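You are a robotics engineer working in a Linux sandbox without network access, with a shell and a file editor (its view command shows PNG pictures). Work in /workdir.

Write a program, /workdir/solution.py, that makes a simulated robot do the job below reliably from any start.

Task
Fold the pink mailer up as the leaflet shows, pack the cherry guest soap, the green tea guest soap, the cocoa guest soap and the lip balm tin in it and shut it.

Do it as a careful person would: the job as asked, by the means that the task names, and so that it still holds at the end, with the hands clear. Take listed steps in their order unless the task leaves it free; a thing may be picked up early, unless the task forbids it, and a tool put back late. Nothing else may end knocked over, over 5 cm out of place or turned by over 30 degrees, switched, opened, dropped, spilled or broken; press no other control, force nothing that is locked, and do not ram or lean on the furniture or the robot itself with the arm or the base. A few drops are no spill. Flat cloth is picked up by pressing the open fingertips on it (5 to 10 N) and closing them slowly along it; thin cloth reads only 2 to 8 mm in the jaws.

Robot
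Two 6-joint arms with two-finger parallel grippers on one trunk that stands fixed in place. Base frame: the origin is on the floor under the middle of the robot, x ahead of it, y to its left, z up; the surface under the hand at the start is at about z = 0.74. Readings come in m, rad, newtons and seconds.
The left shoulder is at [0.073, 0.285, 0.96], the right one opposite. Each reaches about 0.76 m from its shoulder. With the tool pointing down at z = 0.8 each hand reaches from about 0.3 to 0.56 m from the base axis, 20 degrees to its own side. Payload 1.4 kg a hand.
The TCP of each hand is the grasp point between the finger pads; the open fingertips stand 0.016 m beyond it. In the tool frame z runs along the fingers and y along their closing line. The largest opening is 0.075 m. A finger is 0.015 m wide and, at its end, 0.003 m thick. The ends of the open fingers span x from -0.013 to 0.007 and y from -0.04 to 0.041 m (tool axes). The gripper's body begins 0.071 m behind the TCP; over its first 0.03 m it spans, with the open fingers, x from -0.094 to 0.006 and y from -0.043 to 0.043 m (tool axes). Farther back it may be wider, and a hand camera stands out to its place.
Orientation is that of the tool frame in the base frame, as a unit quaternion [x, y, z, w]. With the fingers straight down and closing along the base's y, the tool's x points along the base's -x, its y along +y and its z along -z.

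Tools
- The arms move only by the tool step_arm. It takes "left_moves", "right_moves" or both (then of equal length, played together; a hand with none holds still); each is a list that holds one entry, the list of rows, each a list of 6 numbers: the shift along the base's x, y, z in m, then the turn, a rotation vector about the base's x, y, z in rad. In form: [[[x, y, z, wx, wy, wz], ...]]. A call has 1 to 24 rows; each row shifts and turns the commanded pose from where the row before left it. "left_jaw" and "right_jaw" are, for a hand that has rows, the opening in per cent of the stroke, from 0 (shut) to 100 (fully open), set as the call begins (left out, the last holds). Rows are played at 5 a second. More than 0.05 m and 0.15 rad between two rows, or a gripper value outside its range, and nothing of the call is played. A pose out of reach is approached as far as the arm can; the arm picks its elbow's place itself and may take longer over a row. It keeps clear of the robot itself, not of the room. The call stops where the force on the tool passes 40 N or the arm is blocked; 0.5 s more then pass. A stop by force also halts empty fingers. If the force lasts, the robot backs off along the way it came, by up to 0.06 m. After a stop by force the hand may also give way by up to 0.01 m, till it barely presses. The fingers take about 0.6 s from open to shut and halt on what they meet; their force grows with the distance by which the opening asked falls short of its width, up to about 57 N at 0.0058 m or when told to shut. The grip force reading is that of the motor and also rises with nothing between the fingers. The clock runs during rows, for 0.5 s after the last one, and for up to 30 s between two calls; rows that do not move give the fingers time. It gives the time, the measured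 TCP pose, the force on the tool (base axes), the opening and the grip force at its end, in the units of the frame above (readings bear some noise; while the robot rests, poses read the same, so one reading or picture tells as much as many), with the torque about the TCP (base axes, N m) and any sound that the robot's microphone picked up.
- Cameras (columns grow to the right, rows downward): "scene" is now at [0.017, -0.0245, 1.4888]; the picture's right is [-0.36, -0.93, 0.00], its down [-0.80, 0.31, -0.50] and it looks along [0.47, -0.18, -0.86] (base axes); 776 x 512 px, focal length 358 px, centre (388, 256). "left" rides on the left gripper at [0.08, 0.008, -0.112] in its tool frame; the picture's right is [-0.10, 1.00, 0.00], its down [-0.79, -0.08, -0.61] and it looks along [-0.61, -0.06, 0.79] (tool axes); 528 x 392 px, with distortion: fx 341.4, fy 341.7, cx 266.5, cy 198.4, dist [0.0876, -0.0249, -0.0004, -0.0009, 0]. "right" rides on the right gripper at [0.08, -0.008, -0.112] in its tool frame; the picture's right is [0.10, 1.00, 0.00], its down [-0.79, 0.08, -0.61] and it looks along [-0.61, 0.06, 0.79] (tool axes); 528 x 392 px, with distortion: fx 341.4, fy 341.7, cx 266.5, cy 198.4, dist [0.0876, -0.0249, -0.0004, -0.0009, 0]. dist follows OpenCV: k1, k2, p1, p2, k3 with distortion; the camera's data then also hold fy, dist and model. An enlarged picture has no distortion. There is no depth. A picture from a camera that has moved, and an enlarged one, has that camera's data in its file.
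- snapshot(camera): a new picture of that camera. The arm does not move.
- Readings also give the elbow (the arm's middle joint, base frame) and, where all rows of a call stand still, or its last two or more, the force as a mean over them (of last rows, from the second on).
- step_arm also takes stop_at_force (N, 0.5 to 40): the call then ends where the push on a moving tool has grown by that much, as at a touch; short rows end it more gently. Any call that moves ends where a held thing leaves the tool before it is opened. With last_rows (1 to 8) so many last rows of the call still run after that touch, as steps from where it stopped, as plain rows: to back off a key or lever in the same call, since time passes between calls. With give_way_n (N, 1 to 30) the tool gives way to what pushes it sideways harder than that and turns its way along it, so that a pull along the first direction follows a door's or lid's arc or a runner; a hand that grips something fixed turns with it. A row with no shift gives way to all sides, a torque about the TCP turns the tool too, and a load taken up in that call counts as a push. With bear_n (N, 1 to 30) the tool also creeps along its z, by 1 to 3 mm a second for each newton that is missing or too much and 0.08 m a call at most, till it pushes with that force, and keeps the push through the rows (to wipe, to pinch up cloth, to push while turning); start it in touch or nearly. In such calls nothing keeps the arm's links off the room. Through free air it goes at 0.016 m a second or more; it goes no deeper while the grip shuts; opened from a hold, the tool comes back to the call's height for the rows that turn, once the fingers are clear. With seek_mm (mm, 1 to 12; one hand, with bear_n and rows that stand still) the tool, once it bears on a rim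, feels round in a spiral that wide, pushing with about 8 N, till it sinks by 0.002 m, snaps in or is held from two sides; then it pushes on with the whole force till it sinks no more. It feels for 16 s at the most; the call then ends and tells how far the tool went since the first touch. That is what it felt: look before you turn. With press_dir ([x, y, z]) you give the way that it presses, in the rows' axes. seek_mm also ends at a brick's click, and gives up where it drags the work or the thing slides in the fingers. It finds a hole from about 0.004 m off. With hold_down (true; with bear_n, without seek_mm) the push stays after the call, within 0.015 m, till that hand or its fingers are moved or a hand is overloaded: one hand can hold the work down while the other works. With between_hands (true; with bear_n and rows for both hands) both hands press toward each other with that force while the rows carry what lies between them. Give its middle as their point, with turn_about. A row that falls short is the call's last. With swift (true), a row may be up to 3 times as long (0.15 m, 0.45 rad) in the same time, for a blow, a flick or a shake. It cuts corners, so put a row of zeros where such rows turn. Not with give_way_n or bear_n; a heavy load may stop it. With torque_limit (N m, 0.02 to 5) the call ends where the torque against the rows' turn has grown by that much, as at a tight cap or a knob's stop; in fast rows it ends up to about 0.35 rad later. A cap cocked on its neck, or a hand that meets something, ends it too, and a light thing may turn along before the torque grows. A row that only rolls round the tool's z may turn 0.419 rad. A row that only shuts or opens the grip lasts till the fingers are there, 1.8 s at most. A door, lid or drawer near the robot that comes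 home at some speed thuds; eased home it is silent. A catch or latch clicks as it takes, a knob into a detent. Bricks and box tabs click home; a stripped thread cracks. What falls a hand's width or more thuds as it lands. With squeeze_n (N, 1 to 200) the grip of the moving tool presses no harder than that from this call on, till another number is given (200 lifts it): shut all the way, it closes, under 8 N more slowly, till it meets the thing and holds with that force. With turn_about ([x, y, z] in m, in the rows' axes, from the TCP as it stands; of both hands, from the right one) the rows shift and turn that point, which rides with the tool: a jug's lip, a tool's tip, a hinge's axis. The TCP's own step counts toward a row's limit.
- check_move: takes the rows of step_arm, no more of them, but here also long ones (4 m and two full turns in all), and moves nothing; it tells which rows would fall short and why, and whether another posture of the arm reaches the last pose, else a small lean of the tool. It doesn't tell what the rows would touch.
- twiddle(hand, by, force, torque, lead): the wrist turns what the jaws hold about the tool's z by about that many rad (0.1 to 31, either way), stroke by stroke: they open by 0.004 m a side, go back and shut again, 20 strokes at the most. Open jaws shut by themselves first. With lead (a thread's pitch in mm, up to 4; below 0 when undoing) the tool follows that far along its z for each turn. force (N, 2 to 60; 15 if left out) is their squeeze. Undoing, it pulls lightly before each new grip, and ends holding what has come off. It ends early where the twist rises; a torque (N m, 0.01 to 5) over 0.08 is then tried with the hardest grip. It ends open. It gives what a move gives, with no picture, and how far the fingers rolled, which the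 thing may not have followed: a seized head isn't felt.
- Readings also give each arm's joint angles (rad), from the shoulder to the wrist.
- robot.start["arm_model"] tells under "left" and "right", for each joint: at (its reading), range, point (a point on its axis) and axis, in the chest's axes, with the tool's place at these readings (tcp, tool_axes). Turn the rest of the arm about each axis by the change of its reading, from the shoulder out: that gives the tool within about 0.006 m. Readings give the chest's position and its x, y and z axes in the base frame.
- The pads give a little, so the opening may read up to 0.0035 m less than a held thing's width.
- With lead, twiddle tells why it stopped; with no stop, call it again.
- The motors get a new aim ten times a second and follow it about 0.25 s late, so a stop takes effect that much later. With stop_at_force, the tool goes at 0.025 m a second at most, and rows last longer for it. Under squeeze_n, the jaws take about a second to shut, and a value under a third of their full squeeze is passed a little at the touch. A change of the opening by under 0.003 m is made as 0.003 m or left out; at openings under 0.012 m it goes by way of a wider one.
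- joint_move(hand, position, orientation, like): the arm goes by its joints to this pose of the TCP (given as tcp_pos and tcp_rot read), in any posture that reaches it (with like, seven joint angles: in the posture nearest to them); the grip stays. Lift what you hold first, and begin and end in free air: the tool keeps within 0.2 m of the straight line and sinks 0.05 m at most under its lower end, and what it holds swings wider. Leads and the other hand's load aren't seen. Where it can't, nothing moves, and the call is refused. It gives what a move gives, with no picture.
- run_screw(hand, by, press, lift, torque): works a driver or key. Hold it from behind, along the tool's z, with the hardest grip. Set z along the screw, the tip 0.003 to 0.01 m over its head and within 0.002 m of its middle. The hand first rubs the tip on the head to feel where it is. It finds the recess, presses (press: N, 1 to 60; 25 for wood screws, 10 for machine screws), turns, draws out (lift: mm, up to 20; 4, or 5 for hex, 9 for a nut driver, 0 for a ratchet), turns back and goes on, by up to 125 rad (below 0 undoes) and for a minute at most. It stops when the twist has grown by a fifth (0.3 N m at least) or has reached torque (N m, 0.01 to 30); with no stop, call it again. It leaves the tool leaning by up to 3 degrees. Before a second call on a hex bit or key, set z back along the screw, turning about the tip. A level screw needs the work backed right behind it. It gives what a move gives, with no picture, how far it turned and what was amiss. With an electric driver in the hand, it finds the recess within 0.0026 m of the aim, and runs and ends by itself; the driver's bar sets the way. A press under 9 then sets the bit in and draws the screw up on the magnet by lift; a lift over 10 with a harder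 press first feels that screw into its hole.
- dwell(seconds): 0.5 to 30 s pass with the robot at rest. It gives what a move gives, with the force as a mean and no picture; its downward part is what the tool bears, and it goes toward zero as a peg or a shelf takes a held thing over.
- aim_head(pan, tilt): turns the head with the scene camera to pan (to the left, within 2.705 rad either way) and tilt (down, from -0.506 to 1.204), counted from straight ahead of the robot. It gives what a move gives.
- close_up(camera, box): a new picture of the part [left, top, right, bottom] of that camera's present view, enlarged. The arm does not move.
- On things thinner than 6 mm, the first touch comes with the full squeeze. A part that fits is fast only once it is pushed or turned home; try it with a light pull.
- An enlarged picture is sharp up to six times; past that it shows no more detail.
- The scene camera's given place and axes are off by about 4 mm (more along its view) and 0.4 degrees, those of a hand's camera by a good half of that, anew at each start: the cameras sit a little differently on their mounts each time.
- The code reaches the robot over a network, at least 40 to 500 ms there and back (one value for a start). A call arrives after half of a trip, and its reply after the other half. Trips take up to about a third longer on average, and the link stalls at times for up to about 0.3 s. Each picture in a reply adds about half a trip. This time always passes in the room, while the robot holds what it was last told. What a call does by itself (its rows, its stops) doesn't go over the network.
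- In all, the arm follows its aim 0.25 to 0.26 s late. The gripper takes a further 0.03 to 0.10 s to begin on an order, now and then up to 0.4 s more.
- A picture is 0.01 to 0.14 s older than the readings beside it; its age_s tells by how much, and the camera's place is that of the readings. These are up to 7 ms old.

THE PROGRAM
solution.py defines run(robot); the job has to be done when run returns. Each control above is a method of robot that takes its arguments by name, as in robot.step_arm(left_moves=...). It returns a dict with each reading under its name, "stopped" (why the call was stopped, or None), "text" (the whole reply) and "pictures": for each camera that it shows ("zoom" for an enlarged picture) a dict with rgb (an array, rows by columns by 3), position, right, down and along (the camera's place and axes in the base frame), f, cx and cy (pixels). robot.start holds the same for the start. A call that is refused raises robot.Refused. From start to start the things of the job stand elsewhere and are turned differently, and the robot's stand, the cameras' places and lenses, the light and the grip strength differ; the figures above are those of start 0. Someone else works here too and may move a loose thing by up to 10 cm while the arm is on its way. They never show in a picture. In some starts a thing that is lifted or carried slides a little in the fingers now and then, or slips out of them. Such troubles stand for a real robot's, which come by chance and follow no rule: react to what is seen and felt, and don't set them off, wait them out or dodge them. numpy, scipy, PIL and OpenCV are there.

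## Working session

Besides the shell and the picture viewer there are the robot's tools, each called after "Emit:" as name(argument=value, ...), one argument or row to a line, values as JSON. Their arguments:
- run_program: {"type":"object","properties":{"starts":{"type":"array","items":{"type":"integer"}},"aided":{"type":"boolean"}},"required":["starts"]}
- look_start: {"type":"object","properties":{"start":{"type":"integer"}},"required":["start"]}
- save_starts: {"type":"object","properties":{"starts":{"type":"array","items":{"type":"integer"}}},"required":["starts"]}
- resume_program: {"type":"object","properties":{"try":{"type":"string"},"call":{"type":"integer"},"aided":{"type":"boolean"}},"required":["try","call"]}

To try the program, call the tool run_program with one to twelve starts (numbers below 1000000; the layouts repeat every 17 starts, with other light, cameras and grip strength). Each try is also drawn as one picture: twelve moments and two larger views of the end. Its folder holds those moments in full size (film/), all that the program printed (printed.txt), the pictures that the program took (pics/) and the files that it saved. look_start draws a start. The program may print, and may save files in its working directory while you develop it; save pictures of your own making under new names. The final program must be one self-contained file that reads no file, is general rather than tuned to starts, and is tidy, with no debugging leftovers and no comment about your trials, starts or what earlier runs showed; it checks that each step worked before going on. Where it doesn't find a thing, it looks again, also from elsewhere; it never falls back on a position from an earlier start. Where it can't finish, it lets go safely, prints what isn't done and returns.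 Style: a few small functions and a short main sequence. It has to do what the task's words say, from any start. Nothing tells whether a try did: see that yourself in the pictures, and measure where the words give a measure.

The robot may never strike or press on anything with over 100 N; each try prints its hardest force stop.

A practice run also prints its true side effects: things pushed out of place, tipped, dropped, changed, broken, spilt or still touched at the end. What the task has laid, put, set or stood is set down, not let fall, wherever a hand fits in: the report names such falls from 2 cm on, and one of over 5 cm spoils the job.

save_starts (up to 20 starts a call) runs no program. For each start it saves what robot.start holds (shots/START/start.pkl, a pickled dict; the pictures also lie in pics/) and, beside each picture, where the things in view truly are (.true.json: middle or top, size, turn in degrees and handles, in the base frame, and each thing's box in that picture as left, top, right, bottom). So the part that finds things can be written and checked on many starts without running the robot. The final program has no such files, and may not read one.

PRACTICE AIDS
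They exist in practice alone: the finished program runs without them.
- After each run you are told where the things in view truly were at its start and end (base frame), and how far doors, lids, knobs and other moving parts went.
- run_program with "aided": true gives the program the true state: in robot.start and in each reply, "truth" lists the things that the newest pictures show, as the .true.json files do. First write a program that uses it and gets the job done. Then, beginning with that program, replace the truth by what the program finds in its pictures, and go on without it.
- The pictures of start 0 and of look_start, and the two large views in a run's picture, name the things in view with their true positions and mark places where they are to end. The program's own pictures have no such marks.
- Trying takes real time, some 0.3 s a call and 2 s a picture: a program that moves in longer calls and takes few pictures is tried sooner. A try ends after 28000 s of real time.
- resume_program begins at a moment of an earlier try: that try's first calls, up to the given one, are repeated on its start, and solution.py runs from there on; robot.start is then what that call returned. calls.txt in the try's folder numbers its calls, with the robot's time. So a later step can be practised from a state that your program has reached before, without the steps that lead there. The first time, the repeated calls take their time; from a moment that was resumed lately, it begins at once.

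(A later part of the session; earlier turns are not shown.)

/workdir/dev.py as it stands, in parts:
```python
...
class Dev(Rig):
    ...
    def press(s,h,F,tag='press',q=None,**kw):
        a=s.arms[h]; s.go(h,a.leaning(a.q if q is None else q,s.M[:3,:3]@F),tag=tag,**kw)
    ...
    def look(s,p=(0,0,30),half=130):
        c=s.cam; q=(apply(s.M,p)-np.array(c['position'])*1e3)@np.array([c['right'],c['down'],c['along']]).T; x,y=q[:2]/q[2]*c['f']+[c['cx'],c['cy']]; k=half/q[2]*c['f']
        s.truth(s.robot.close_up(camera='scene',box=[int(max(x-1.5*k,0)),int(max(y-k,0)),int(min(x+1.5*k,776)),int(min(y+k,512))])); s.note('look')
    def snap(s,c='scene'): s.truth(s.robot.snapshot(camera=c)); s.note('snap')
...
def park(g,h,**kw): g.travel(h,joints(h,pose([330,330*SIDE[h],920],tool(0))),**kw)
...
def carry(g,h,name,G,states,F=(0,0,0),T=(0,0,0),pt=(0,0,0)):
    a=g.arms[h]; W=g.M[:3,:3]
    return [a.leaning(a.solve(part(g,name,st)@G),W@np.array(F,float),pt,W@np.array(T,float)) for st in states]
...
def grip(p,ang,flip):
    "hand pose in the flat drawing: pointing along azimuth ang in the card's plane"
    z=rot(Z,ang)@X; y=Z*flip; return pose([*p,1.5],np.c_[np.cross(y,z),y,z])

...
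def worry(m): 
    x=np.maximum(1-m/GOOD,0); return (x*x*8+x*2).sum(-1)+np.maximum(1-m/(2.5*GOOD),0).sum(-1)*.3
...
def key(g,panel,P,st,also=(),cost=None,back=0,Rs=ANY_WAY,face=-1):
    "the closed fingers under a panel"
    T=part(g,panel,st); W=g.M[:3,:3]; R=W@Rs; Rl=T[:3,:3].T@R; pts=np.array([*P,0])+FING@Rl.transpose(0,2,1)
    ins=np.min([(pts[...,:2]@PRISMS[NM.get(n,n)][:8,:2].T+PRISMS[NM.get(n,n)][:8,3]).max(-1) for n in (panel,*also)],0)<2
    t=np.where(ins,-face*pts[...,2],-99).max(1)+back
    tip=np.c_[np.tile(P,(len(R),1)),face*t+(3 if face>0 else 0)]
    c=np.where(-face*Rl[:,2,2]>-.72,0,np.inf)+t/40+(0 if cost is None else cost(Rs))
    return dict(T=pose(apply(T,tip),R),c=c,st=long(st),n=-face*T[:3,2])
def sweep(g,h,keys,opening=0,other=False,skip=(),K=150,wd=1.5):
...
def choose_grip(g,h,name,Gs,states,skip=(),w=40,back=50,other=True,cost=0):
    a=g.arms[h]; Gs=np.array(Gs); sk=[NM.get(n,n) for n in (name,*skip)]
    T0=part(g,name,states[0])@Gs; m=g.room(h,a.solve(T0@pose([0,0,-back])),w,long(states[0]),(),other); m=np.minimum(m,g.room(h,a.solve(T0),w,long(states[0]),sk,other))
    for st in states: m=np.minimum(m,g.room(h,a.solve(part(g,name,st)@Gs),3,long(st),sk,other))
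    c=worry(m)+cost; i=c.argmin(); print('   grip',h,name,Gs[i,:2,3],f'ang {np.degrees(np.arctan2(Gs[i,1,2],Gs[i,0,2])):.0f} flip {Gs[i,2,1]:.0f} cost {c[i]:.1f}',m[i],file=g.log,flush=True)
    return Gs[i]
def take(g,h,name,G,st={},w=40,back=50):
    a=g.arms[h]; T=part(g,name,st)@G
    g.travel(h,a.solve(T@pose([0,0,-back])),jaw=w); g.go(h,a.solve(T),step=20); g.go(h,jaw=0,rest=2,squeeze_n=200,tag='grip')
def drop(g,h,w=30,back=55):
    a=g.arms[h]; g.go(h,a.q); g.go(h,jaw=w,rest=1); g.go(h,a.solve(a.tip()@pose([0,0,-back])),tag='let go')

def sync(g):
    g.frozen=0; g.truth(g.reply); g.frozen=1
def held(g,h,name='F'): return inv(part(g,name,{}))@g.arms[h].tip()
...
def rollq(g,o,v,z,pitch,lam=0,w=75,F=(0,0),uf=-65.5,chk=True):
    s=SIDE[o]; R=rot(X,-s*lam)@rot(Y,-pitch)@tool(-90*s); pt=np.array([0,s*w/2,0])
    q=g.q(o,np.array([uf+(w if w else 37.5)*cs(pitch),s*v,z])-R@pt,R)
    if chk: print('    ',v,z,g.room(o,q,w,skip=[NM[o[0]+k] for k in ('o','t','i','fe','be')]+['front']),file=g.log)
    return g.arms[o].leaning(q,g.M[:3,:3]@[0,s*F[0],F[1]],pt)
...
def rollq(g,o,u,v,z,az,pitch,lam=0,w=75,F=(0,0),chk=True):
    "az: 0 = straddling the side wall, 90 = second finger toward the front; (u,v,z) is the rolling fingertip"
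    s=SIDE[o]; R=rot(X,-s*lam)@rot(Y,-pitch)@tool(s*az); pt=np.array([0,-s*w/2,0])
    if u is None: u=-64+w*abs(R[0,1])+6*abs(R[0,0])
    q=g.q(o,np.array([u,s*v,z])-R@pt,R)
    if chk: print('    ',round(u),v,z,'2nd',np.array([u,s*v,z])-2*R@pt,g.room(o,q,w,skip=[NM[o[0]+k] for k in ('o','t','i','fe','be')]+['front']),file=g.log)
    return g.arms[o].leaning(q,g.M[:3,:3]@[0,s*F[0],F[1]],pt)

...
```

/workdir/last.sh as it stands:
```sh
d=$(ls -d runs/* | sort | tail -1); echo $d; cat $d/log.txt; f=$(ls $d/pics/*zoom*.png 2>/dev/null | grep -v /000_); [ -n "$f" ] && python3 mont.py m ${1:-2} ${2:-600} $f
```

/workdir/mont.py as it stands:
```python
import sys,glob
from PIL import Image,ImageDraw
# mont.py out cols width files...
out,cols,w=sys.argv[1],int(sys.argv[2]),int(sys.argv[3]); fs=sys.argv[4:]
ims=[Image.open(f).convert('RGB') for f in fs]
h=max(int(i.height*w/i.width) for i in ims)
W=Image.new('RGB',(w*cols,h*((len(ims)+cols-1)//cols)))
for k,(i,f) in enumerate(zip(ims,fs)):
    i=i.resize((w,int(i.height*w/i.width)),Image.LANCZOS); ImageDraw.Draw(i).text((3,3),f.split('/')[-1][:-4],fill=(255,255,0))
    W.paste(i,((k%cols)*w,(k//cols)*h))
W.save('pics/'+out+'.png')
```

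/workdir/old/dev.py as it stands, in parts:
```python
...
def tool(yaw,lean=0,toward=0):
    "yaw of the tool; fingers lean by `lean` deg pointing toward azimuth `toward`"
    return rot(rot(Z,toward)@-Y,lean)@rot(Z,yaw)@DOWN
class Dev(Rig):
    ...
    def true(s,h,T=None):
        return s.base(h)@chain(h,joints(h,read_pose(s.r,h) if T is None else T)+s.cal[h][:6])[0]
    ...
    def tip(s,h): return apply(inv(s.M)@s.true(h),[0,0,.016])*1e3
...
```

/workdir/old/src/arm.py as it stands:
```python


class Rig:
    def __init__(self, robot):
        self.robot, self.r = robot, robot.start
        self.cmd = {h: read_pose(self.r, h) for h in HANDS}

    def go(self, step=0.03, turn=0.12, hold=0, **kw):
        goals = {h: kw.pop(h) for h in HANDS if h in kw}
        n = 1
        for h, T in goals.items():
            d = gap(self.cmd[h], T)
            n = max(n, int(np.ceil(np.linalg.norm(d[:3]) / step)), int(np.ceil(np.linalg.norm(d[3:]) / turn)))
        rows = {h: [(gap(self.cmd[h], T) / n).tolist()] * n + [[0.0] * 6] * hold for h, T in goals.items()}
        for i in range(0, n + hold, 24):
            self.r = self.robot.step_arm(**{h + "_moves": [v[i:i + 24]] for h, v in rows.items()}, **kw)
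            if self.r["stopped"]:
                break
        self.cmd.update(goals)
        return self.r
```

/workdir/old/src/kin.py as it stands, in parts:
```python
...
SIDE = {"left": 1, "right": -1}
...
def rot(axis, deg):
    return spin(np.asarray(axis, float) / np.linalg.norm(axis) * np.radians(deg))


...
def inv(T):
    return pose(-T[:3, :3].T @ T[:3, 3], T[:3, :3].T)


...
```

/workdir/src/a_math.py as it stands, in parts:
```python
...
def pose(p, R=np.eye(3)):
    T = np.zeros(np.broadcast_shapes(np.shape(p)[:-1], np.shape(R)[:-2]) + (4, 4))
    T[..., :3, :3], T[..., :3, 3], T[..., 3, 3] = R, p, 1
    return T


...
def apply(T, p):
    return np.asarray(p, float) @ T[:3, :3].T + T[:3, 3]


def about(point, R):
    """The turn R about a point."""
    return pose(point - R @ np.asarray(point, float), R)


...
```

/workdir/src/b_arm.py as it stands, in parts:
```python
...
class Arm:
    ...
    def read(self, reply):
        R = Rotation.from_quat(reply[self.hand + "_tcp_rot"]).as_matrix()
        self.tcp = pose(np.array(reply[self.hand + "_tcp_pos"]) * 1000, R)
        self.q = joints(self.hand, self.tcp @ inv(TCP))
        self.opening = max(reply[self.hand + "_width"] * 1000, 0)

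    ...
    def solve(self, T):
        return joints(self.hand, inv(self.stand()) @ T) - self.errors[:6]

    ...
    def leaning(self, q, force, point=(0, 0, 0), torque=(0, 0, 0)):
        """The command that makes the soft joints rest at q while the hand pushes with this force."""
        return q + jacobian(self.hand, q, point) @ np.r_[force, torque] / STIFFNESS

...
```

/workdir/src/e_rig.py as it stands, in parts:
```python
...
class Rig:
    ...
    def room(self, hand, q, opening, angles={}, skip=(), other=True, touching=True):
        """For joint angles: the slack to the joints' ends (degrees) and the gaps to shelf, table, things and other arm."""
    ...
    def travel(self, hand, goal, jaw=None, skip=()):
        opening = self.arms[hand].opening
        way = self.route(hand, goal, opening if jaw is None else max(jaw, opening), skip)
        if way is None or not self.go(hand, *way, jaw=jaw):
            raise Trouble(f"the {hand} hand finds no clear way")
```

```bash
cd /workdir; sh last.sh | cut -c1-210
```

```text
runs/103_start14
     40 54 52 2nd [  40. -129.   52.] [38.2 98.6 55.7 14.7 67.1]
207  r[ 40.5 -87.4  55.9] P[ 1.9 -0.2 -5. ] w75.0/0 ri=13.4 rt=93.8 ro=86 M([0.42, -0.091, 0.741], -107.0, 0)
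         [86.0, 93.8, 13.4] palm [-30.6 -87.9 106.4] pitch 50.7 [-1.4, 1.2, 4.2]
208  r[ 44.5 -89.1  40.4] P[ 2.1 -0.4 -5.1] w66.1/0 ri=37 rt=88.2 ro=86.8
         [86.8, 88.2, 37.0] palm [-26.2 -89.5  91.4] pitch 50.3 [-1.1, 1.1, 4.4]
209  r[ 43.2 -90.5  31.8] P[ 0.4 -1.1 -2.6] w56.3/0 ro=88.5 rt=97.9 M([0.42, -0.091, 0.741], -108.0, 0)
         [88.5, 97.9, 37.4] palm [-27.3 -91.7  83.1] pitch 50.0 [-1.1, 1.5, 4.0]
210  r[ 42.3 -91.6  27. ] P[-0.3 -1.4 -1.5] w44.2/1 ri=45.9 M([0.42, -0.092, 0.741], -108.0, 0)
         [88.7, 98.0, 45.9] palm [-28.1 -92.3  78.4] pitch 49.9 [1.8, 1.9, 4.7]
211  r[ 40.8 -94.5  23.2] P[ 1.2 -0.9 -2.9] w30.9/0 ri=57.8 ro=89 M([0.419, -0.092, 0.741], -108.0, 0)
         [89.0, 98.1, 57.8] palm [-29.5 -93.9  74.9] pitch 49.7 [-1.0, -0.6, 5.5]
     42 95 21 2nd [  42. -105.   21.] [35.9 96.1 24.7 13.  63.3]
212 shut r[  44.2 -100.3   23.3] P[ 2.2  0.4 -4.3] w8.4/59 rbe=89.8 ri=111.5 ro=90.2 rt=68.5 rfe=89.8 M([0.42, -0.091, 0.741], -108.0, 0)
         [90.2, 68.5, 111.5] palm [-26.8 -99.2  73.9] pitch 50.6 [1.6, 0.9, 1.7]
213 N20 r[  43.  -100.7   22.7] P[ 0.4 -1.1 -5.6] w8.4/58 ri=112 rt=68
         [90.1, 68.0, 112.0] palm [-29.3 -99.9  71.4] pitch 52.1 [0.2, -2.1, 14.8]
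214 N35 r[  41.9 -102.3   21.6] P[ 0.9 -1.7 -9.3] w8.4/59  M([0.42, -0.091, 0.742], -108.0, 0)
         [90.2, 68.1, 111.9] palm [ -30.2 -101.2   70.5] pitch 51.9 [-1.0, -1.9, 25.3]
215 N48 r[  40.2 -105.9   17.8] P[ 0.2 -2.3 -8.5] w8.4/59 
         [90.2, 68.2, 111.8] palm [ -31.6 -104.    67.3] pitch 51.4 [-0.5, 0.1, 26.4]
216 N58 r[  39.6 -105.6   17.3] P[ 1.6 -2.7 -9. ] w8.4/59 
         [90.3, 68.2, 111.8] palm [ -32.2 -103.5   66.7] pitch 51.6 [-0.9, -1.5, 28.4]
217 N66 r[  40.8 -105.4   18.4] P[ 1.6 -3.  -6.8] w8.4/59 ri=111.6 rt=68.4
         [90.3, 68.4, 111.6] palm [ -31.4 -103.3   67.2] pitch 52.0 [-1.0, -2.0, 29.4]
218  r[ 43.8 -99.4  24.2] P[ 1.3 -0.2 -1.6] w8.4/59 
219 open r[ 43.1 -98.   24.5] P[ 2.5 -0.2 -3.2] w30.4/0 ro=88.8 ri=95.7 rt=69.4
220 up r[  37.4 -101.1   88. ] P[-0.7 -0.4  1. ] w30.4/0 ri=63.9 rbe=84.2 rt=52.7 ro=48.6 rfe=84.2 M([0.42, -0.092, 0.742], -109.0, 0)
221 snap  
   pick right (70, 10) 1.1 [ 15.7 158.7 100.1  12.8  26.4]
222  r[ -16.9 -101.    90.9] P[-0.2 -0.5  2.6] ro=48
223  r[-10.7 -95.7  81.1] P[-0.   0.6 -1.4] 
224  r[ -15.9 -100.4   73.8] P[-0.1  0.3 -0.7] 
225 N6 r[ -20.1 -103.4   64.1] P[ 0.3  0.4 -5.6] ri=65.8 rt=54.4 ro=47.1 M([0.42, -0.092, 0.741], -109.0, 0)
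226 N15 r[ -20.5 -104.6   63.3] P[  0.1   0.2 -14. ] 
227 N24 r[ -23.1 -107.    61.1] P[ -0.2  -0.3 -21.8] ri=68.1 rfe=84.9 rt=52.4
228 leave r[ -26.  -107.1   86. ] P[ 0.2 -0.9  2.4] ri=66.4 rfe=84.1 M([0.42, -0.092, 0.742], -109.0, 0)
229  l[-67.6  29.9  44.1] P[ 0.4 -0.6 -1.4] w2.5/60 
230  l[-67.3  31.1  44.2] P[ 0.5 -1.  -2. ] w29.5/0  M([0.42, -0.092, 0.741], -109.0, 0)
231 let go l[-71.3  66.9  76.6] P[-0.2  0.7  2.3] w29.5/0 
232  r[  -5.9 -256.6  173.5] P[0.3 0.2 2.9] lbe=89.5 LID=-0.1 B=87.3
233  l[-221.1  366.5  175.4] P[-0.3  0.2 -0. ] w29.5/0 
234 look  
```

```bash
cd /workdir
cat > solution.py <<'E'
exec(open('/workdir/dev.py').read())
def run(robot):
    g=Dev(robot,14,('103_start14',214)); h='left'; o='right'; arm=g.arms[o]; s=SIDE[o]; sync(g); G=held(g,h); F=g.angles['front']
    def S(): T=inv(g.M)@arm.tip(); print('        ',[g.seen.get(o+' '+k) for k in ('outer','top','inner')],'palm',apply(T,[6,0,-87]),'pitch',np.degrees(np.arccos(-T[2,2])).round(1),g.reply[o+'_force'],file=g.log)
    for w in (12.5,0,12.5,0,13):
        g.go(o,jaw=w,rest=3,tag=f'w{w}'); S()
        if g.angles[o+' top']>87: break
    g.go(o,arm.q); g.go(o,jaw=30,rest=3,tag='open')
    g.go(o,arm.solve(pose([0,0,70])@arm.tip()),tag='up'); g.snap(); sync(g)
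    drop(g,h); park(g,o); park(g,h); g.look((0,0,90),200)
E
```

```text
(no output)
```

Emit:
resume_program(
  try="runs/103_start14",
  call=214,
  aided=true,
)

```text
start 14: the program ran to its end; ended at 347 s after 15 calls; force stops 0; side effects: none; picture: runs/104_start14/film.png
truly, at the start (base frame, m): pink mailer middle [0.412, -0.109, 0.741], turned -109.0 degrees; cherry guest soap middle [0.509, 0.232, 0.757], turned 64.0 degrees; pink mailer inside top [0.416, -0.11, 0.743], turned -109.0 degrees; green tea guest soap middle [0.419, 0.276, 0.757], turned 64.0 degrees; cocoa guest soap middle [0.371, -0.4, 0.757], turned -90.0 degrees; lip balm tin middle [0.471, -0.4, 0.757], turned -90.0 degrees; pink mailer right outer wall middle [0.367, -0.236, 0.741], turned to 0.0 degrees (shut 90.0, open 0.0); pink mailer right wall top middle [0.356, -0.269, 0.741], turned to 0.0 degrees (shut 90.0, open 0.0); pink mailer right inner wall middle [0.344, -0.302, 0.741], turned to 0.0 degrees (shut 90.0, open 0.0); pink mailer right back ear middle [0.458, -0.261, 0.741], turned to 0.0 degrees (shut 90.0, open 0.0); pink mailer right front ear middle [0.28, -0.199, 0.741], turned to -0.0 degrees (shut 90.0, open 0.0); sample board middle [0.421, -0.4, 0.744], turned -90.0 degrees; pink mailer back wall middle [0.502, -0.14, 0.741], turned to -0.0 degrees (shut 90.0, open 0.0); pink mailer front wall middle [0.322, -0.077, 0.741], turned to 0.0 degrees (shut 90.0, open 0.0); pink mailer right lid wing middle [0.554, -0.281, 0.741], turned to 0.0 degrees (shut 90.0, open 0.0); pink mailer left front ear middle [0.365, 0.044, 0.741], turned to -0.0 degrees (shut 90.0, open 0.0)
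truly, at the end (base frame, m): pink mailer middle [0.42, -0.091, 0.741], turned -108.0 degrees; cherry guest soap middle [0.509, 0.233, 0.757], turned 66.0 degrees; pink mailer inside top [0.424, -0.093, 0.743], turned -108.0 degrees; green tea guest soap middle [0.419, 0.276, 0.757], turned 64.0 degrees; cocoa guest soap middle [0.371, -0.4, 0.757], turned -90.0 degrees; lip balm tin middle [0.471, -0.4, 0.757], turned -90.0 degrees; pink mailer right lid wing middle [0.451, -0.223, 0.868], turned to 1.3 degrees (shut 90.0, open 0.0); pink mailer right wall top middle [0.389, -0.186, 0.806], turned to 69.6 degrees (shut 90.0, open 0.0); sample board middle [0.421, -0.4, 0.744], turned -90.0 degrees; pink mailer right outer wall middle [0.388, -0.189, 0.773], turned to 89.8 degrees (shut 90.0, open 0.0); pink mailer right inner wall middle [0.39, -0.183, 0.776], turned to 108.7 degrees (shut 90.0, open 0.0); pink mailer right front ear middle [0.354, -0.175, 0.773], turned to 89.6 degrees (shut 90.0, open 0.0); pink mailer right back ear middle [0.424, -0.198, 0.773], turned to 89.6 degrees (shut 90.0, open 0.0); order board middle [0.464, 0.254, 0.744], turned 64.0 degrees; pink mailer tuck flap middle [0.492, -0.115, 0.957], turned to 0.0 degrees (shut 90.0, open 0.0); pink mailer lid middle [0.488, -0.113, 0.867], turned to -0.1 degrees (shut 90.0, open 0.0)
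truly, parts that move: pink mailer right outer wall turns from 90 (shut) to 0 (open) degrees: 0 at the start, 0 to 90.3 on the way, 89.8 at the end; pink mailer right wall top turns from 90 (shut) to 0 (open) degrees: 0 at the start, 0 to 98.1 on the way, 69.6 at the end; pink mailer right inner wall turns from 90 (shut) to 0 (open) degrees: 0 at the start, 0 to 112 on the way, 108.7 at the end; pink mailer right back ear turns from 90 (shut) to 0 (open) degrees: 0 at the start, 0 to 89.9 on the way, 89.6 at the end; pink mailer right front ear turns from 90 (shut) to 0 (open) degrees: -0 at the start, -0 to 89.9 on the way, 89.6 at the end; pink mailer back wall turns from 90 (shut) to 0 (open) degrees: -0 at the start, -0 to 87.1 on the way, 86.9 at the end; pink mailer front wall turns from 90 (shut) to 0 (open) degrees: 0 at the start, 0 to 87 on the way, 86.8 at the end; pink mailer right lid wing turns from 90 (shut) to 0 (open) degrees: 0 at the start, 0 to 1.3 on the way, 1.3 at the end
```

```bash
cd /workdir; sh last.sh | cut -c1-210
```

```text
runs/104_start14
215 w12.5 r[  43.4 -104.9   23. ] P[  2.3  -1.1 -13.1] w12.4/1 ri=108.5 ro=89.8 rt=69.7 M([0.42, -0.091, 0.741], -108.0, 0)
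         [89.8, 69.7, 108.5] palm [ -29.9 -102.4   70.2] pitch 53.2 [-1.8, 1.1, 22.8]
216 w0 r[  43.6 -104.4   23.2] P[  2.6  -1.1 -13.7] w8.5/59 ri=110.6 ro=90.3
         [90.3, 69.4, 110.6] palm [ -29.8 -101.9   70.3] pitch 53.4 [-2.2, -1.1, 21.3]
217 w12.5 r[  43.5 -103.6   23.2] P[  2.6  -1.2 -13.9] w12.4/0 ri=108.7 ro=89.8
         [89.8, 70.0, 108.7] palm [ -30.  -101.2   70.1] pitch 53.5 [-0.7, 0.6, 21.2]
218 w0 r[  43.6 -104.5   23.4] P[  2.6  -1.1 -13.8] w8.5/59 ri=111.4 ro=90.3 rt=68.7
         [90.3, 68.7, 111.4] palm [ -29.9 -101.9   70.3] pitch 53.5 [-3.1, -0.6, 21.1]
219 w13 r[  43.7 -104.4   23.3] P[  2.8  -1.  -14.4] w12.7/1 ri=108.5 ro=89.8 rt=69.9
         [89.8, 69.9, 108.5] palm [ -29.8 -101.5   70.1] pitch 53.6 [-1.9, 0.2, 21.3]
220  r[  45.4 -101.1   26.4] P[ 1.2 -0.2 -2.8] w12.4/0 
221 open r[  45.2 -100.9   26.3] P[ 1.  -0.3 -2.3] w29.5/0  M([0.42, -0.091, 0.742], -108.0, 0)
222 up r[  43.6 -103.2   89.5] P[-2.3 -0.3  2.2] w29.5/0 
223 snap  
224  l[-66.9  30.3  43.8] P[ 0.1 -0.3 -1. ] w2.5/59  M([0.42, -0.091, 0.741], -108.0, 0)
225  l[-66.8  30.2  43.9] P[ 0.  -0.1 -0.9] w29.5/0 
226 let go l[-71.   65.6  78.5] P[-0.6  1.2  3.2] w29.5/0 
227  r[  -8.4 -258.7  176.1] P[0.  0.2 2.2] w29.5/0 lbe=89.5 LID=-0.1 B=86.9
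228  l[-215.1  367.2  176.1] P[-0.3  0.4  1.9] w29.5/0 
229 look  
```

```bash
cd /workdir; cat > solution.py <<'E'
exec(open('/workdir/dev.py').read())
def run(robot):
    g=Dev(robot,14,('104_start14',219)); h='left'; o='right'; arm=g.arms[o]; s=SIDE[o]; sync(g); G=held(g,h); F=g.angles['front']
    def S(): T=inv(g.M)@arm.tip(); print('        ',[g.seen.get(o+' '+k) for k in ('outer','top','inner')],'palm',apply(T,[6,0,-87]),'pitch',np.degrees(np.arccos(-T[2,2])).round(1),g.reply[o+'_force'],file=g.log)
    for n in (7,12,20,28):
        g.go(o,jaw=0,rest=8,squeeze_n=n,tag=f'S{n}'); S()
        if g.angles[o+' top']>87: break
        g.go(o,jaw=18,rest=3,tag='w18'); S()
    g.go(o,arm.q); g.go(o,jaw=30,rest=3,tag='open',squeeze_n=200)
    g.go(o,arm.solve(pose([0,0,70])@arm.tip()),tag='up'); g.snap(); sync(g)
    drop(g,h); park(g,o); park(g,h); g.look((0,0,90),200)
E
```

```text
(no output)
```

Emit:
resume_program(
  try="runs/104_start14",
  call=219,
  aided=true,
)

```text
start 14: the program ran to its end; ended at 368 s after 18 calls; force stops 1, the hardest at 40 N; side effects: none; picture: runs/105_start14/film.png
truly, at the start (base frame, m): pink mailer middle [0.412, -0.109, 0.741], turned -109.0 degrees; cherry guest soap middle [0.509, 0.232, 0.757], turned 64.0 degrees; pink mailer inside top [0.416, -0.11, 0.743], turned -109.0 degrees; green tea guest soap middle [0.419, 0.276, 0.757], turned 64.0 degrees; cocoa guest soap middle [0.371, -0.4, 0.757], turned -90.0 degrees; lip balm tin middle [0.471, -0.4, 0.757], turned -90.0 degrees; pink mailer right outer wall middle [0.367, -0.236, 0.741], turned to 0.0 degrees (shut 90.0, open 0.0); pink mailer right wall top middle [0.356, -0.269, 0.741], turned to 0.0 degrees (shut 90.0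, open 0.0); pink mailer right inner wall middle [0.344, -0.302, 0.741], turned to 0.0 degrees (shut 90.0, open 0.0); pink mailer right back ear middle [0.458, -0.261, 0.741], turned to 0.0 degrees (shut 90.0, open 0.0); pink mailer right front ear middle [0.28, -0.199, 0.741], turned to -0.0 degrees (shut 90.0, open 0.0); sample board middle [0.421, -0.4, 0.744], turned -90.0 degrees; pink mailer back wall middle [0.502, -0.14, 0.741], turned to -0.0 degrees (shut 90.0, open 0.0); pink mailer front wall middle [0.322, -0.077, 0.741], turned to 0.0 degrees (shut 90.0, open 0.0); pink mailer right lid wing middle [0.554, -0.281, 0.741], turned to 0.0 degrees (shut 90.0, open 0.0); pink mailer left front ear middle [0.365, 0.044, 0.741], turned to -0.0 degrees (shut 90.0, open 0.0)
truly, at the end (base frame, m): pink mailer middle [0.419, -0.093, 0.741], turned -109.0 degrees; cherry guest soap middle [0.509, 0.233, 0.757], turned 66.0 degrees; pink mailer inside top [0.423, -0.094, 0.743], turned -109.0 degrees; green tea guest soap middle [0.419, 0.276, 0.757], turned 64.0 degrees; cocoa guest soap middle [0.371, -0.4, 0.757], turned -90.0 degrees; lip balm tin middle [0.471, -0.4, 0.757], turned -90.0 degrees; pink mailer right lid wing middle [0.448, -0.225, 0.868], turned to 1.3 degrees (shut 90.0, open 0.0); pink mailer right wall top middle [0.372, -0.229, 0.792], turned to 53.0 degrees (shut 90.0, open 0.0); pink mailer right inner wall middle [0.382, -0.2, 0.803], turned to 63.5 degrees (shut 90.0, open 0.0); pink mailer right outer wall middle [0.379, -0.21, 0.765], turned to 48.4 degrees (shut 90.0, open 0.0); sample board middle [0.421, -0.4, 0.744], turned -90.0 degrees; pink mailer right front ear middle [0.351, -0.178, 0.773], turned to 84.3 degrees (shut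 90.0, open 0.0); pink mailer right back ear middle [0.421, -0.202, 0.773], turned to 84.3 degrees (shut 90.0, open 0.0); order board middle [0.464, 0.254, 0.744], turned 64.0 degrees; pink mailer tuck flap middle [0.49, -0.117, 0.957], turned to 0.0 degrees (shut 90.0, open 0.0); pink mailer lid middle [0.486, -0.116, 0.867], turned to -0.1 degrees (shut 90.0, open 0.0)
truly, parts that move: pink mailer right outer wall turns from 90 (shut) to 0 (open) degrees: 0 at the start, 0 to 90.4 on the way, 48.4 at the end; pink mailer right wall top turns from 90 (shut) to 0 (open) degrees: 0 at the start, 0 to 72.4 on the way, 53 at the end; pink mailer right inner wall turns from 90 (shut) to 0 (open) degrees: 0 at the start, 0 to 111.9 on the way, 63.5 at the end; pink mailer right back ear turns from 90 (shut) to 0 (open) degrees: 0 at the start, 0 to 90 on the way, 84.3 at the end; pink mailer right front ear turns from 90 (shut) to 0 (open) degrees: -0 at the start, -0 to 90 on the way, 84.3 at the end; pink mailer back wall turns from 90 (shut) to 0 (open) degrees: -0 at the start, -0 to 87 on the way, 87 at the end; pink mailer front wall turns from 90 (shut) to 0 (open) degrees: 0 at the start, 0 to 87.1 on the way, 87.1 at the end; pink mailer right lid wing turns from 90 (shut) to 0 (open) degrees: 0 at the start, 0 to 1.3 on the way, 1.3 at the end
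```

```bash
cd /workdir; sh last.sh | cut -c1-210
```

```text
runs/105_start14
220 S7 r[  43.6 -104.4   23.6] P[  2.9  -1.1 -14.7] w10.6/8 ri=109.8 ro=90.4 rt=68.8 M([0.42, -0.091, 0.741], -108.0, 0)
         [90.4, 68.8, 109.8] palm [ -30.  -101.9   70.2] pitch 53.7 [-2.2, -1.0, 21.2]
221 w18 r[  43.8 -101.6   23.6] P[  2.1  -1.6 -13.3] w17.5/0 ri=108.7 ro=89.8 rt=69.8
         [89.8, 69.8, 108.7] palm [ -29.7 -100.    70.5] pitch 53.5 [-0.9, 0.7, 19.3]
222 S12 r[  43.6 -104.1   23.5] P[  2.4  -1.2 -13.7] w9.9/12 ri=109.9 ro=90.4 rt=68.8
         [90.4, 68.8, 109.9] palm [ -29.9 -102.    70.4] pitch 53.5 [-2.8, -1.4, 21.0]
223 w18 r[  43.9 -101.1   23.7] P[  2.7  -1.4 -14. ] w17.8/0 ri=108.8 ro=89.8 rt=69.8
         [89.8, 69.8, 108.8] palm [-29.6 -99.3  70.5] pitch 53.6 [-1.0, -0.1, 19.0]
224 S20 r[  46.1 -101.9   26.2] P[0. 0. 0.] w8.9/25 ri=110.8 ro=90.3 rt=69.2 M([0.421, -0.091, 0.742], -108.0, 0) STOP stopped in row 1 (right hand): the force on the tool passed its limit at 40 N (the readings
         [90.3, 69.2, 110.8] palm [ -28.  -100.1   72.1] pitch 54.3 [-0.2, 0.5, 3.0]
225 w18 r[  46.2 -100.4   26.3] P[-0.1 -0.3  0.1] w17.8/0 ri=100.3 ro=89.3 rt=72
         [89.3, 72.0, 100.3] palm [-28.  -99.1  72.2] pitch 54.3 [0.2, 0.4, 0.9]
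226 S28 r[  46.1 -102.    26.4] P[ 0.1 -0.  -0.4] w8.5/36 ri=110.6 ro=90.3 rt=69.4 M([0.421, -0.091, 0.741], -108.0, 0)
         [90.3, 69.4, 110.6] palm [ -28.1 -100.2   72.1] pitch 54.5 [0.1, 0.6, 1.0]
227 w18 r[  46.1 -101.    26.1] P[-0.1 -0.2 -0.1] w17.7/1 ri=100.8 ro=89.4 rt=72.3 M([0.42, -0.091, 0.742], -108.0, 0)
         [89.4, 72.3, 100.8] palm [-28.1 -99.5  71.9] pitch 54.4 [-0.1, 0.0, 0.5]
228  r[  46.1 -101.    26.1] P[0. 0. 0.] w17.7/0 
229 open r[  46.3 -100.6   26.2] P[-0.6 -0.2  0.9] w29.8/0 ro=88.8 ri=92.8 M([0.42, -0.091, 0.741], -108.0, 0)
230 up r[  42.2 -103.6   85.7] P[-2.2 -0.4  3.1] w29.7/0 ri=63.5 rbe=84.3 rt=53 ro=48.8 rfe=84.4 M([0.419, -0.093, 0.742], -109.0, 0)
231 snap  
232  l[-67.1  30.4  44.2] P[-0.   0.1  0.3] w2.5/59 
233  l[-67.1  30.3  44.1] P[-0.2  0.3  0.5] w29.5/0  M([0.419, -0.093, 0.741], -109.0, 0)
234 let go l[-72.9  65.9  76.4] P[-0.7  1.4  4.1] w29.5/0 
235  r[  -7.6 -259.   173.3] P[0.4 1.  6.9] w29.7/0 lbe=89.5 LID=-0.1 B=87
236  l[-221.4  368.5  171.3] P[-0.2  0.2  3.8] w29.5/0 
237 look  
```

```bash
cd /workdir
cat > solution.py <<'E'
exec(open('/workdir/dev.py').read())
def run(robot):
    g=Dev(robot,14,('103_start14',211)); h='left'; o='right'; arm=g.arms[o]; s=SIDE[o]; sync(g); G=held(g,h); F=g.angles['front']
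    P=lambda *k,**kw:rollq(g,o,*k,chk=False,**kw)
    def S(): T=inv(g.M)@arm.tip(); print('        ',[g.seen.get(o+' '+k) for k in ('outer','top','inner')],'palm',apply(T,[6,0,-87]),'pitch',np.degrees(np.arccos(-T[2,2])).round(1),g.reply[o+'_force'],file=g.log)
    g.go(o,P(42,91,23,0,50,0,18)+(arm.aim-arm.q)*.5,jaw=18,step=6,rest=1,tag='near'); S()
    for n in (7,9,12,15,9):
        g.go(o,jaw=18,rest=3); g.go(o,arm.q,jaw=0,rest=8,squeeze_n=n,tag=f'S{n}'); S()
    T0=arm.tip()
    for Fp,Ft in ((15,3),(25,6),(35,10),(45,15)):
        q=arm.solve(about(T0[:3,3],rot(g.M[:3,1],-2))@T0)
        g.go(o,arm.leaning(q,[0,0,-Fp],[6,0,-87])+arm.leaning(q,[0,0,Ft])-q,step=4,turn=.03,rest=1,tag=f'N{Fp}'); S()
        if g.angles[o+' top']>87: break
    g.go(o,arm.q); g.go(o,jaw=30,rest=3,tag='open',squeeze_n=200)
    g.go(o,arm.solve(pose([0,0,70])@arm.tip()),tag='up'); g.snap(); sync(g)
    drop(g,h); park(g,o); park(g,h); g.look((0,0,90),200)
E
```

```text
(no output)
```

Emit:
resume_program(
  try="runs/103_start14",
  call=211,
  aided=true,
)

```text
start 14: the program ran to its end; ended at 361 s after 24 calls; force stops 0; side effects: none; picture: runs/106_start14/film.png
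truly, at the start (base frame, m): pink mailer middle [0.412, -0.109, 0.741], turned -109.0 degrees; cherry guest soap middle [0.509, 0.232, 0.757], turned 64.0 degrees; pink mailer inside top [0.416, -0.11, 0.743], turned -109.0 degrees; green tea guest soap middle [0.419, 0.276, 0.757], turned 64.0 degrees; cocoa guest soap middle [0.371, -0.4, 0.757], turned -90.0 degrees; lip balm tin middle [0.471, -0.4, 0.757], turned -90.0 degrees; pink mailer right outer wall middle [0.367, -0.236, 0.741], turned to 0.0 degrees (shut 90.0, open 0.0); pink mailer right wall top middle [0.356, -0.269, 0.741], turned to 0.0 degrees (shut 90.0, open 0.0); pink mailer right inner wall middle [0.344, -0.302, 0.741], turned to 0.0 degrees (shut 90.0, open 0.0); pink mailer right back ear middle [0.458, -0.261, 0.741], turned to 0.0 degrees (shut 90.0, open 0.0); pink mailer right front ear middle [0.28, -0.199, 0.741], turned to -0.0 degrees (shut 90.0, open 0.0); sample board middle [0.421, -0.4, 0.744], turned -90.0 degrees; pink mailer back wall middle [0.502, -0.14, 0.741], turned to -0.0 degrees (shut 90.0, open 0.0); pink mailer front wall middle [0.322, -0.077, 0.741], turned to 0.0 degrees (shut 90.0, open 0.0); pink mailer right lid wing middle [0.554, -0.281, 0.741], turned to 0.0 degrees (shut 90.0, open 0.0); pink mailer left front ear middle [0.365, 0.044, 0.741], turned to -0.0 degrees (shut 90.0, open 0.0)
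truly, at the end (base frame, m): pink mailer middle [0.419, -0.091, 0.741], turned -108.0 degrees; cherry guest soap middle [0.509, 0.233, 0.757], turned 66.0 degrees; pink mailer inside top [0.423, -0.093, 0.743], turned -108.0 degrees; green tea guest soap middle [0.419, 0.276, 0.757], turned 64.0 degrees; cocoa guest soap middle [0.371, -0.4, 0.757], turned -90.0 degrees; lip balm tin middle [0.471, -0.4, 0.757], turned -90.0 degrees; pink mailer right lid wing middle [0.445, -0.222, 0.868], turned to 1.3 degrees (shut 90.0, open 0.0); pink mailer right wall top middle [0.387, -0.187, 0.805], turned to 87.3 degrees (shut 90.0, open 0.0); sample board middle [0.421, -0.4, 0.744], turned -90.0 degrees; pink mailer right outer wall middle [0.386, -0.19, 0.773], turned to 89.6 degrees (shut 90.0, open 0.0); pink mailer right front ear middle [0.353, -0.175, 0.772], turned to 89.6 degrees (shut 90.0, open 0.0); pink mailer right inner wall middle [0.389, -0.183, 0.774], turned to 92.0 degrees (shut 90.0, open 0.0); pink mailer right back ear middle [0.421, -0.198, 0.772], turned to 89.6 degrees (shut 90.0, open 0.0); order board middle [0.464, 0.254, 0.744], turned 64.0 degrees; pink mailer tuck flap middle [0.484, -0.113, 0.957], turned to 0.0 degrees (shut 90.0, open 0.0); pink mailer lid middle [0.482, -0.112, 0.867], turned to -0.3 degrees (shut 90.0, open 0.0)
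truly, parts that move: pink mailer right outer wall turns from 90 (shut) to 0 (open) degrees: 0 at the start, 0 to 90.3 on the way, 89.6 at the end; pink mailer right wall top turns from 90 (shut) to 0 (open) degrees: 0 at the start, 0 to 98.1 on the way, 87.3 at the end; pink mailer right inner wall turns from 90 (shut) to 0 (open) degrees: 0 at the start, 0 to 109.6 on the way, 92 at the end; pink mailer right back ear turns from 90 (shut) to 0 (open) degrees: 0 at the start, 0 to 89.9 on the way, 89.6 at the end; pink mailer right front ear turns from 90 (shut) to 0 (open) degrees: -0 at the start, -0 to 89.9 on the way, 89.6 at the end; pink mailer back wall turns from 90 (shut) to 0 (open) degrees: -0 at the start, -0 to 89.1 on the way, 89.1 at the end; pink mailer front wall turns from 90 (shut) to 0 (open) degrees: 0 at the start, 0 to 88.7 on the way, 88.7 at the end; pink mailer right lid wing turns from 90 (shut) to 0 (open) degrees: 0 at the start, 0 to 1.3 on the way, 1.3 at the end
```

```bash
cd /workdir; sh last.sh | cut -c1-210
```

```text
runs/106_start14
212 near r[ 43.  -96.6  22.8] P[ 1.3 -0.5 -3.1] w19.6/11 ri=86.4 ro=89.8 rt=80.7 M([0.419, -0.092, 0.741], -108.0, 0)
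         [89.8, 80.7, 86.4] palm [-27.8 -96.6  73.6] pitch 50.4 [0.7, -0.2, 2.8]
213  r[ 43.2 -97.   22.9] P[ 1.1 -0.5 -2.7] w19.6/11 
214 S7 r[ 42.6 -95.6  23.1] P[ 1.   0.  -1.5] w19.3/10 ri=87.2 rt=80.2 M([0.419, -0.092, 0.742], -108.0, 0)
         [89.7, 80.2, 87.2] palm [-28.4 -95.9  73.7] pitch 50.6 [1.1, -0.3, -0.2]
215  r[ 42.6 -95.6  23.1] P[ 1.   0.  -1.5] w19.3/9 
216 S9 r[ 42.4 -95.1  23. ] P[ 0.  -0.1  0.3] w19.2/9 ri=87.9 rt=79.8
         [89.7, 79.8, 87.9] palm [-28.5 -95.5  73.9] pitch 50.4 [-0.6, -1.5, 0.1]
217  r[ 42.3 -95.2  23. ] P[ 0.1 -0.1  0.2] w19.2/9 
218 S12 r[ 42.3 -95.3  23. ] P[-0.1 -0.   0.1] w19.1/8 ri=88.4
         [89.7, 79.4, 88.4] palm [-28.5 -95.6  73.9] pitch 50.4 [-0.6, -1.6, -1.0]
219  r[ 42.3 -95.3  23. ] P[-0.1 -0.   0.1] w19.1/8 
220 S15 r[ 42.4 -95.4  23.2] P[ 0.3  0.1 -0.8] w18.0/12 rbe=89.9 ri=92.3 ro=90.3 rt=76.4 rfe=89.9
         [90.3, 76.4, 92.3] palm [-28.6 -95.6  73.9] pitch 50.5 [-0.6, -1.5, -0.5]
221  r[ 42.4 -98.3  23.1] P[ 0.2  0.5 -0.7] w18.0/0 ri=109.3 rt=69.5 M([0.42, -0.091, 0.742], -108.0, 0)
222 S9 r[ 42.  -99.2  22.5] P[ 0.8  0.4 -0.8] w9.2/8 rt=70.5
         [90.0, 70.5, 109.6] palm [-28.9 -97.8  73.4] pitch 50.4 [-0.3, -2.1, -0.2]
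223 N15 r[  41.4 -100.7   21.6] P[-0.2 -0.6 -3.9] w9.5/8 ro=89.8 ri=100.1 rt=80.2 [heard: click, click]
         [89.8, 80.2, 100.1] palm [-30.6 -98.9  70.6] pitch 51.8 [1.1, -0.7, 9.2]
224 N25 r[  41.3 -101.4   21.2] P[ 0.4 -1.1 -7.8] w9.5/8 ri=97.4 rt=82.9 F=87.3
         [89.8, 82.9, 97.4] palm [-31.  -99.4  69.9] pitch 52.1 [0.8, 0.0, 17.9]
225 N35 r[  41.1 -102.7   20.2] P[  0.6  -1.5 -10.1] w9.5/8 ri=93 rt=87.4 M([0.42, -0.091, 0.741], -108.0, 0)
         [89.9, 87.4, 93.0] palm [ -31.4 -100.2   68.6] pitch 52.3 [0.4, -0.9, 20.1]
226  r[  43.3 -101.    22.4] P[-0.4 -0.1  0.2] w9.5/8  M([0.42, -0.091, 0.742], -108.0, 0)
227 open r[  43.9 -101.    22.8] P[-0.9 -0.2  0.6] w30.4/0 ri=92 F=87.8 rfe=89.5 M([0.419, -0.091, 0.742], -108.0, 0)
228 up r[  43.7 -100.4   87.9] P[-0.6 -0.1  0.7] w30.4/0 F=88.2 M([0.419, -0.092, 0.742], -108.0, 1)
229 snap  
230  l[-66.4  30.9  44.1] P[ 0.3 -0.5 -1.4] w2.5/59 
231  l[-66.5  30.7  44.1] P[ 0.2 -0.3 -1.2] w29.5/0 F=88.7 M([0.419, -0.091, 0.741], -108.0, 0)
232 let go l[-70.5  64.8  76.8] P[-0.5  1.5  3.6] w29.5/0 
233  r[  -8.8 -258.9  175.9] P[0.1 0.5 3.7] w30.4/0 lbe=89.6 B=89.1
234  l[-214.6  370.3  175.1] P[-0.3  0.2  2.5] w29.5/0 
235 look  
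```

```bash
cd /workdir
python3 - <<'E'
import json
for n in range(17):
    j=json.load(open(f'/workdir/shots/{n}/pics/000_scene.true.json')); j=j if isinstance(j,list) else j.get('things',j)
    d={t['name']:t for t in j}
    f=lambda k:(f"{d[k]['centre'][0]:.2f},{d[k]['centre'][1]:.2f},{d[k]['yaw']:.0f}" if k in d else '-')
    print(n,*[f(k) for k in ('pink mailer','cherry guest soap','green tea guest soap','cocoa guest soap','lip balm tin')],sep=' | ')
print(d['cocoa guest soap'])
E
```

```text
0 | 0.46,-0.18,-96 | 0.39,0.14,-88 | 0.49,0.14,-88 | 0.35,-0.51,-110 | 0.45,-0.54,-110
1 | 0.46,0.05,-68 | 0.43,0.37,-103 | 0.53,0.35,-103 | 0.42,-0.30,-90 | 0.52,-0.30,-90
2 | 0.30,-0.04,-108 | 0.33,0.34,-121 | 0.41,0.29,-121 | 0.36,-0.35,130 | 0.29,-0.41,130
3 | 0.43,-0.20,-74 | 0.45,0.14,-116 | 0.54,0.09,-116 | 0.37,-0.50,-90 | 0.47,-0.50,-90
4 | 0.36,-0.07,-116 | 0.42,0.29,129 | 0.35,0.23,129 | 0.36,-0.37,97 | 0.26,-0.39,97
5 | 0.29,-0.12,-90 | 0.34,0.17,7 | 0.33,0.27,7 | 0.44,-0.50,71 | 0.35,-0.47,71
6 | 0.47,-0.19,-92 | 0.43,0.12,-90 | 0.54,0.12,-90 | 0.42,-0.50,-90 | 0.52,-0.50,-90
7 | 0.30,-0.04,-110 | 0.34,0.34,-121 | 0.42,0.29,-121 | 0.40,-0.39,77 | 0.30,-0.37,77
8 | 0.32,-0.07,-85 | 0.29,0.23,-107 | 0.39,0.21,-107 | 0.40,-0.45,67 | 0.31,-0.41,67
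9 | 0.38,-0.08,-68 | 0.45,0.20,-92 | 0.55,0.20,-92 | 0.44,-0.45,-63 | 0.53,-0.41,-63
10 | 0.47,-0.10,-114 | 0.46,0.19,-63 | 0.54,0.24,-63 | 0.42,-0.45,-90 | 0.52,-0.45,-90
11 | 0.40,-0.04,-115 | 0.33,0.27,-89 | 0.43,0.28,-89 | 0.32,-0.35,-90 | 0.42,-0.35,-90
12 | 0.33,0.04,-133 | 0.29,0.29,-73 | 0.38,0.33,-73 | 0.43,-0.35,67 | 0.33,-0.31,67
13 | 0.37,-0.16,-86 | 0.44,0.18,101 | 0.34,0.16,101 | 0.43,-0.53,73 | 0.34,-0.50,73
14 | 0.41,-0.11,-109 | 0.51,0.23,64 | 0.42,0.28,64 | 0.37,-0.40,-90 | 0.47,-0.40,-90
15 | 0.45,-0.09,-62 | 0.39,0.28,-99 | 0.49,0.27,-99 | 0.37,-0.40,-90 | 0.47,-0.40,-90
16 | 0.44,-0.14,-94 | 0.44,0.20,-110 | 0.53,0.17,-110 | 0.42,-0.45,-90 | 0.52,-0.45,-90
{'name': 'cocoa guest soap', 'centre': [0.421, -0.45, 0.757], 'size': [0.042, 0.062, 0.018], 'yaw': -90.0, 'tilt': 0, 'foot_top_z': [0.748, 0.766], 'box': [569, 165, 607, 199]}
```

```bash
cd /workdir; cat >> dev.py <<'E'

def things(g):
    return {t['name']:pose([*np.array(t['centre'])*1e3],rot(Z,t['yaw']+90)) for t in g.reply['truth'] if 'soap' in t['name'] or 'tin' in t['name']}
def pack(g,h,name,T,slot):
    a=g.arms[h]; tin='tin' in name; w=38 if tin else 42
    Gs=np.array([pose(rot(Y,-p)@[0,0,-6*0]+[0,0,-3],rot(Z,y0)@rot(Y,-p)@tool(f)) for p in range(0,46,5) for f in (0,180) for y0 in (range(0,360,20) if tin else (0,180))])
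    ps=np.array([p for p in range(0,46,5) for f in (0,180) for y0 in (range(0,360,20) if tin else (0,180))])
    sk=list(g.clutter); m1=np.minimum(g.room(h,a.solve(T@Gs),70,skip=sk),g.room(h,a.solve(pose(90*Z)@T@Gs),70,skip=sk)); best=None
    for y in (range(0,360,20) if tin else (0,180)):
        S=g.M@pose([*slot,12],rot(Z,y)); m=np.minimum(m1,np.minimum(g.room(h,a.solve(S@Gs),w+6),g.room(h,a.solve(pose(80*Z)@S@Gs),w+6))); c=worry(m)+ps/60; i=c.argmin()
        if best is None or c[i]<best[0]: best=c[i],Gs[i],S,m[i],ps[i]
    c,G,S,m,p=best; print('   pack',name,f'{c:.1f} pitch {p}',m,file=g.log)
    g.travel(h,a.solve(pose(50*Z)@T@G),jaw=70); g.go(h,a.solve(T@G),step=20); g.go(h,jaw=0,rest=4,squeeze_n=15,tag='grip')
    g.go(h,a.solve(pose(90*Z)@T@G)); g.travel(h,a.solve(pose(90*Z)@S@G)); g.go(h,a.solve(pose(10*Z)@S@G),step=20)
    g.go(h,a.leaning(a.solve(S@G),[0,0,-2]),step=6); g.go(h,jaw=w+7,rest=2); g.go(h,a.solve(pose(90*Z)@S@G),tag='out')
E
cat > solution.py <<'E'
exec(open('/workdir/dev.py').read())
def run(robot):
    g=Dev(robot,14,('106_start14',235)); sync(g)
    T={'cherry':(509,233,66),'green':(419,276,64),'cocoa':(371,-400,-90),'tin':(471,-400,-90)}
    for h,n,slot in (('left','cherry',(20,0)),('left','green',(20,53)),('right','cocoa',(20,-53)),('right','tin',(-34,0))):
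        x,y,a=T[n]; pack(g,h,n,pose([x,y,757],rot(Z,a+90)),slot)
        if n in ('green','tin'): park(g,h)
    g.look((0,0,90),200); sync(g)
    h,o='left','right'; s=SIDE[o]; arm=g.arms[o]
    G=choose_grip(g,h,'F',[grip((-105,v),a,f) for v in (30,45) for a in (-40,-30,-20,-10,0,10,20) for f in (1,-1)],[{}],other=False,cost=0)
    take(g,h,'F',G); G=held(g,h); g.go(h,*carry(g,h,'F',G,[{}],F=[0,0,-10]),tag='press')
    sts=[{'T':t} for t in (0,35,70,105,138)]
    G=choose_grip(g,o,'T',[grip((251+d,s*v),-s*a,f) for d in (25,35) for v in (62,70) for a in range(60,161,10) for f in (1,-1)],sts,w=30,back=45,skip=('LID',))
    take(g,o,'T',G,w=30,back=45)
    g.go(o,*carry(g,o,'T',G,sts[1:]),tag='tuck'); g.look((0,0,130),200)
    g.go(o,*carry(g,o,'T',G,[{'T':105},{'T':75}]),tag='back'); drop(g,o,30,45); g.snap(); sync(g)
    n=o+' wing'
    ks=[key(g,n,(127.3+d,s*(91.4+r)),{n:e},back=bk) for e,d,r,bk in ((0,65,44,10),(0,65,44,0),(35,65,44,0),(70,65,44,0),(105,65,42,0),(138,65,40,0))]
    qs,c=sweep(g,o,ks,other=True)
    g.travel(o,arm.solve(arm.tip(qs[0])@pose([0,0,-35])),jaw=0); g.go(o,qs[0])
    g.go(o,*[arm.leaning(q,k['n']*2) for q,k in zip(qs[2:],ks[2:])],step=20,tag='wing'); g.look((0,0,130),200)
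    g.go(o,*qs[-2:1:-1],arm.solve(arm.tip(qs[2])@pose([0,0,-35])),tag='off'); g.look((0,0,130),200)
E
```

```text
(no output)
```

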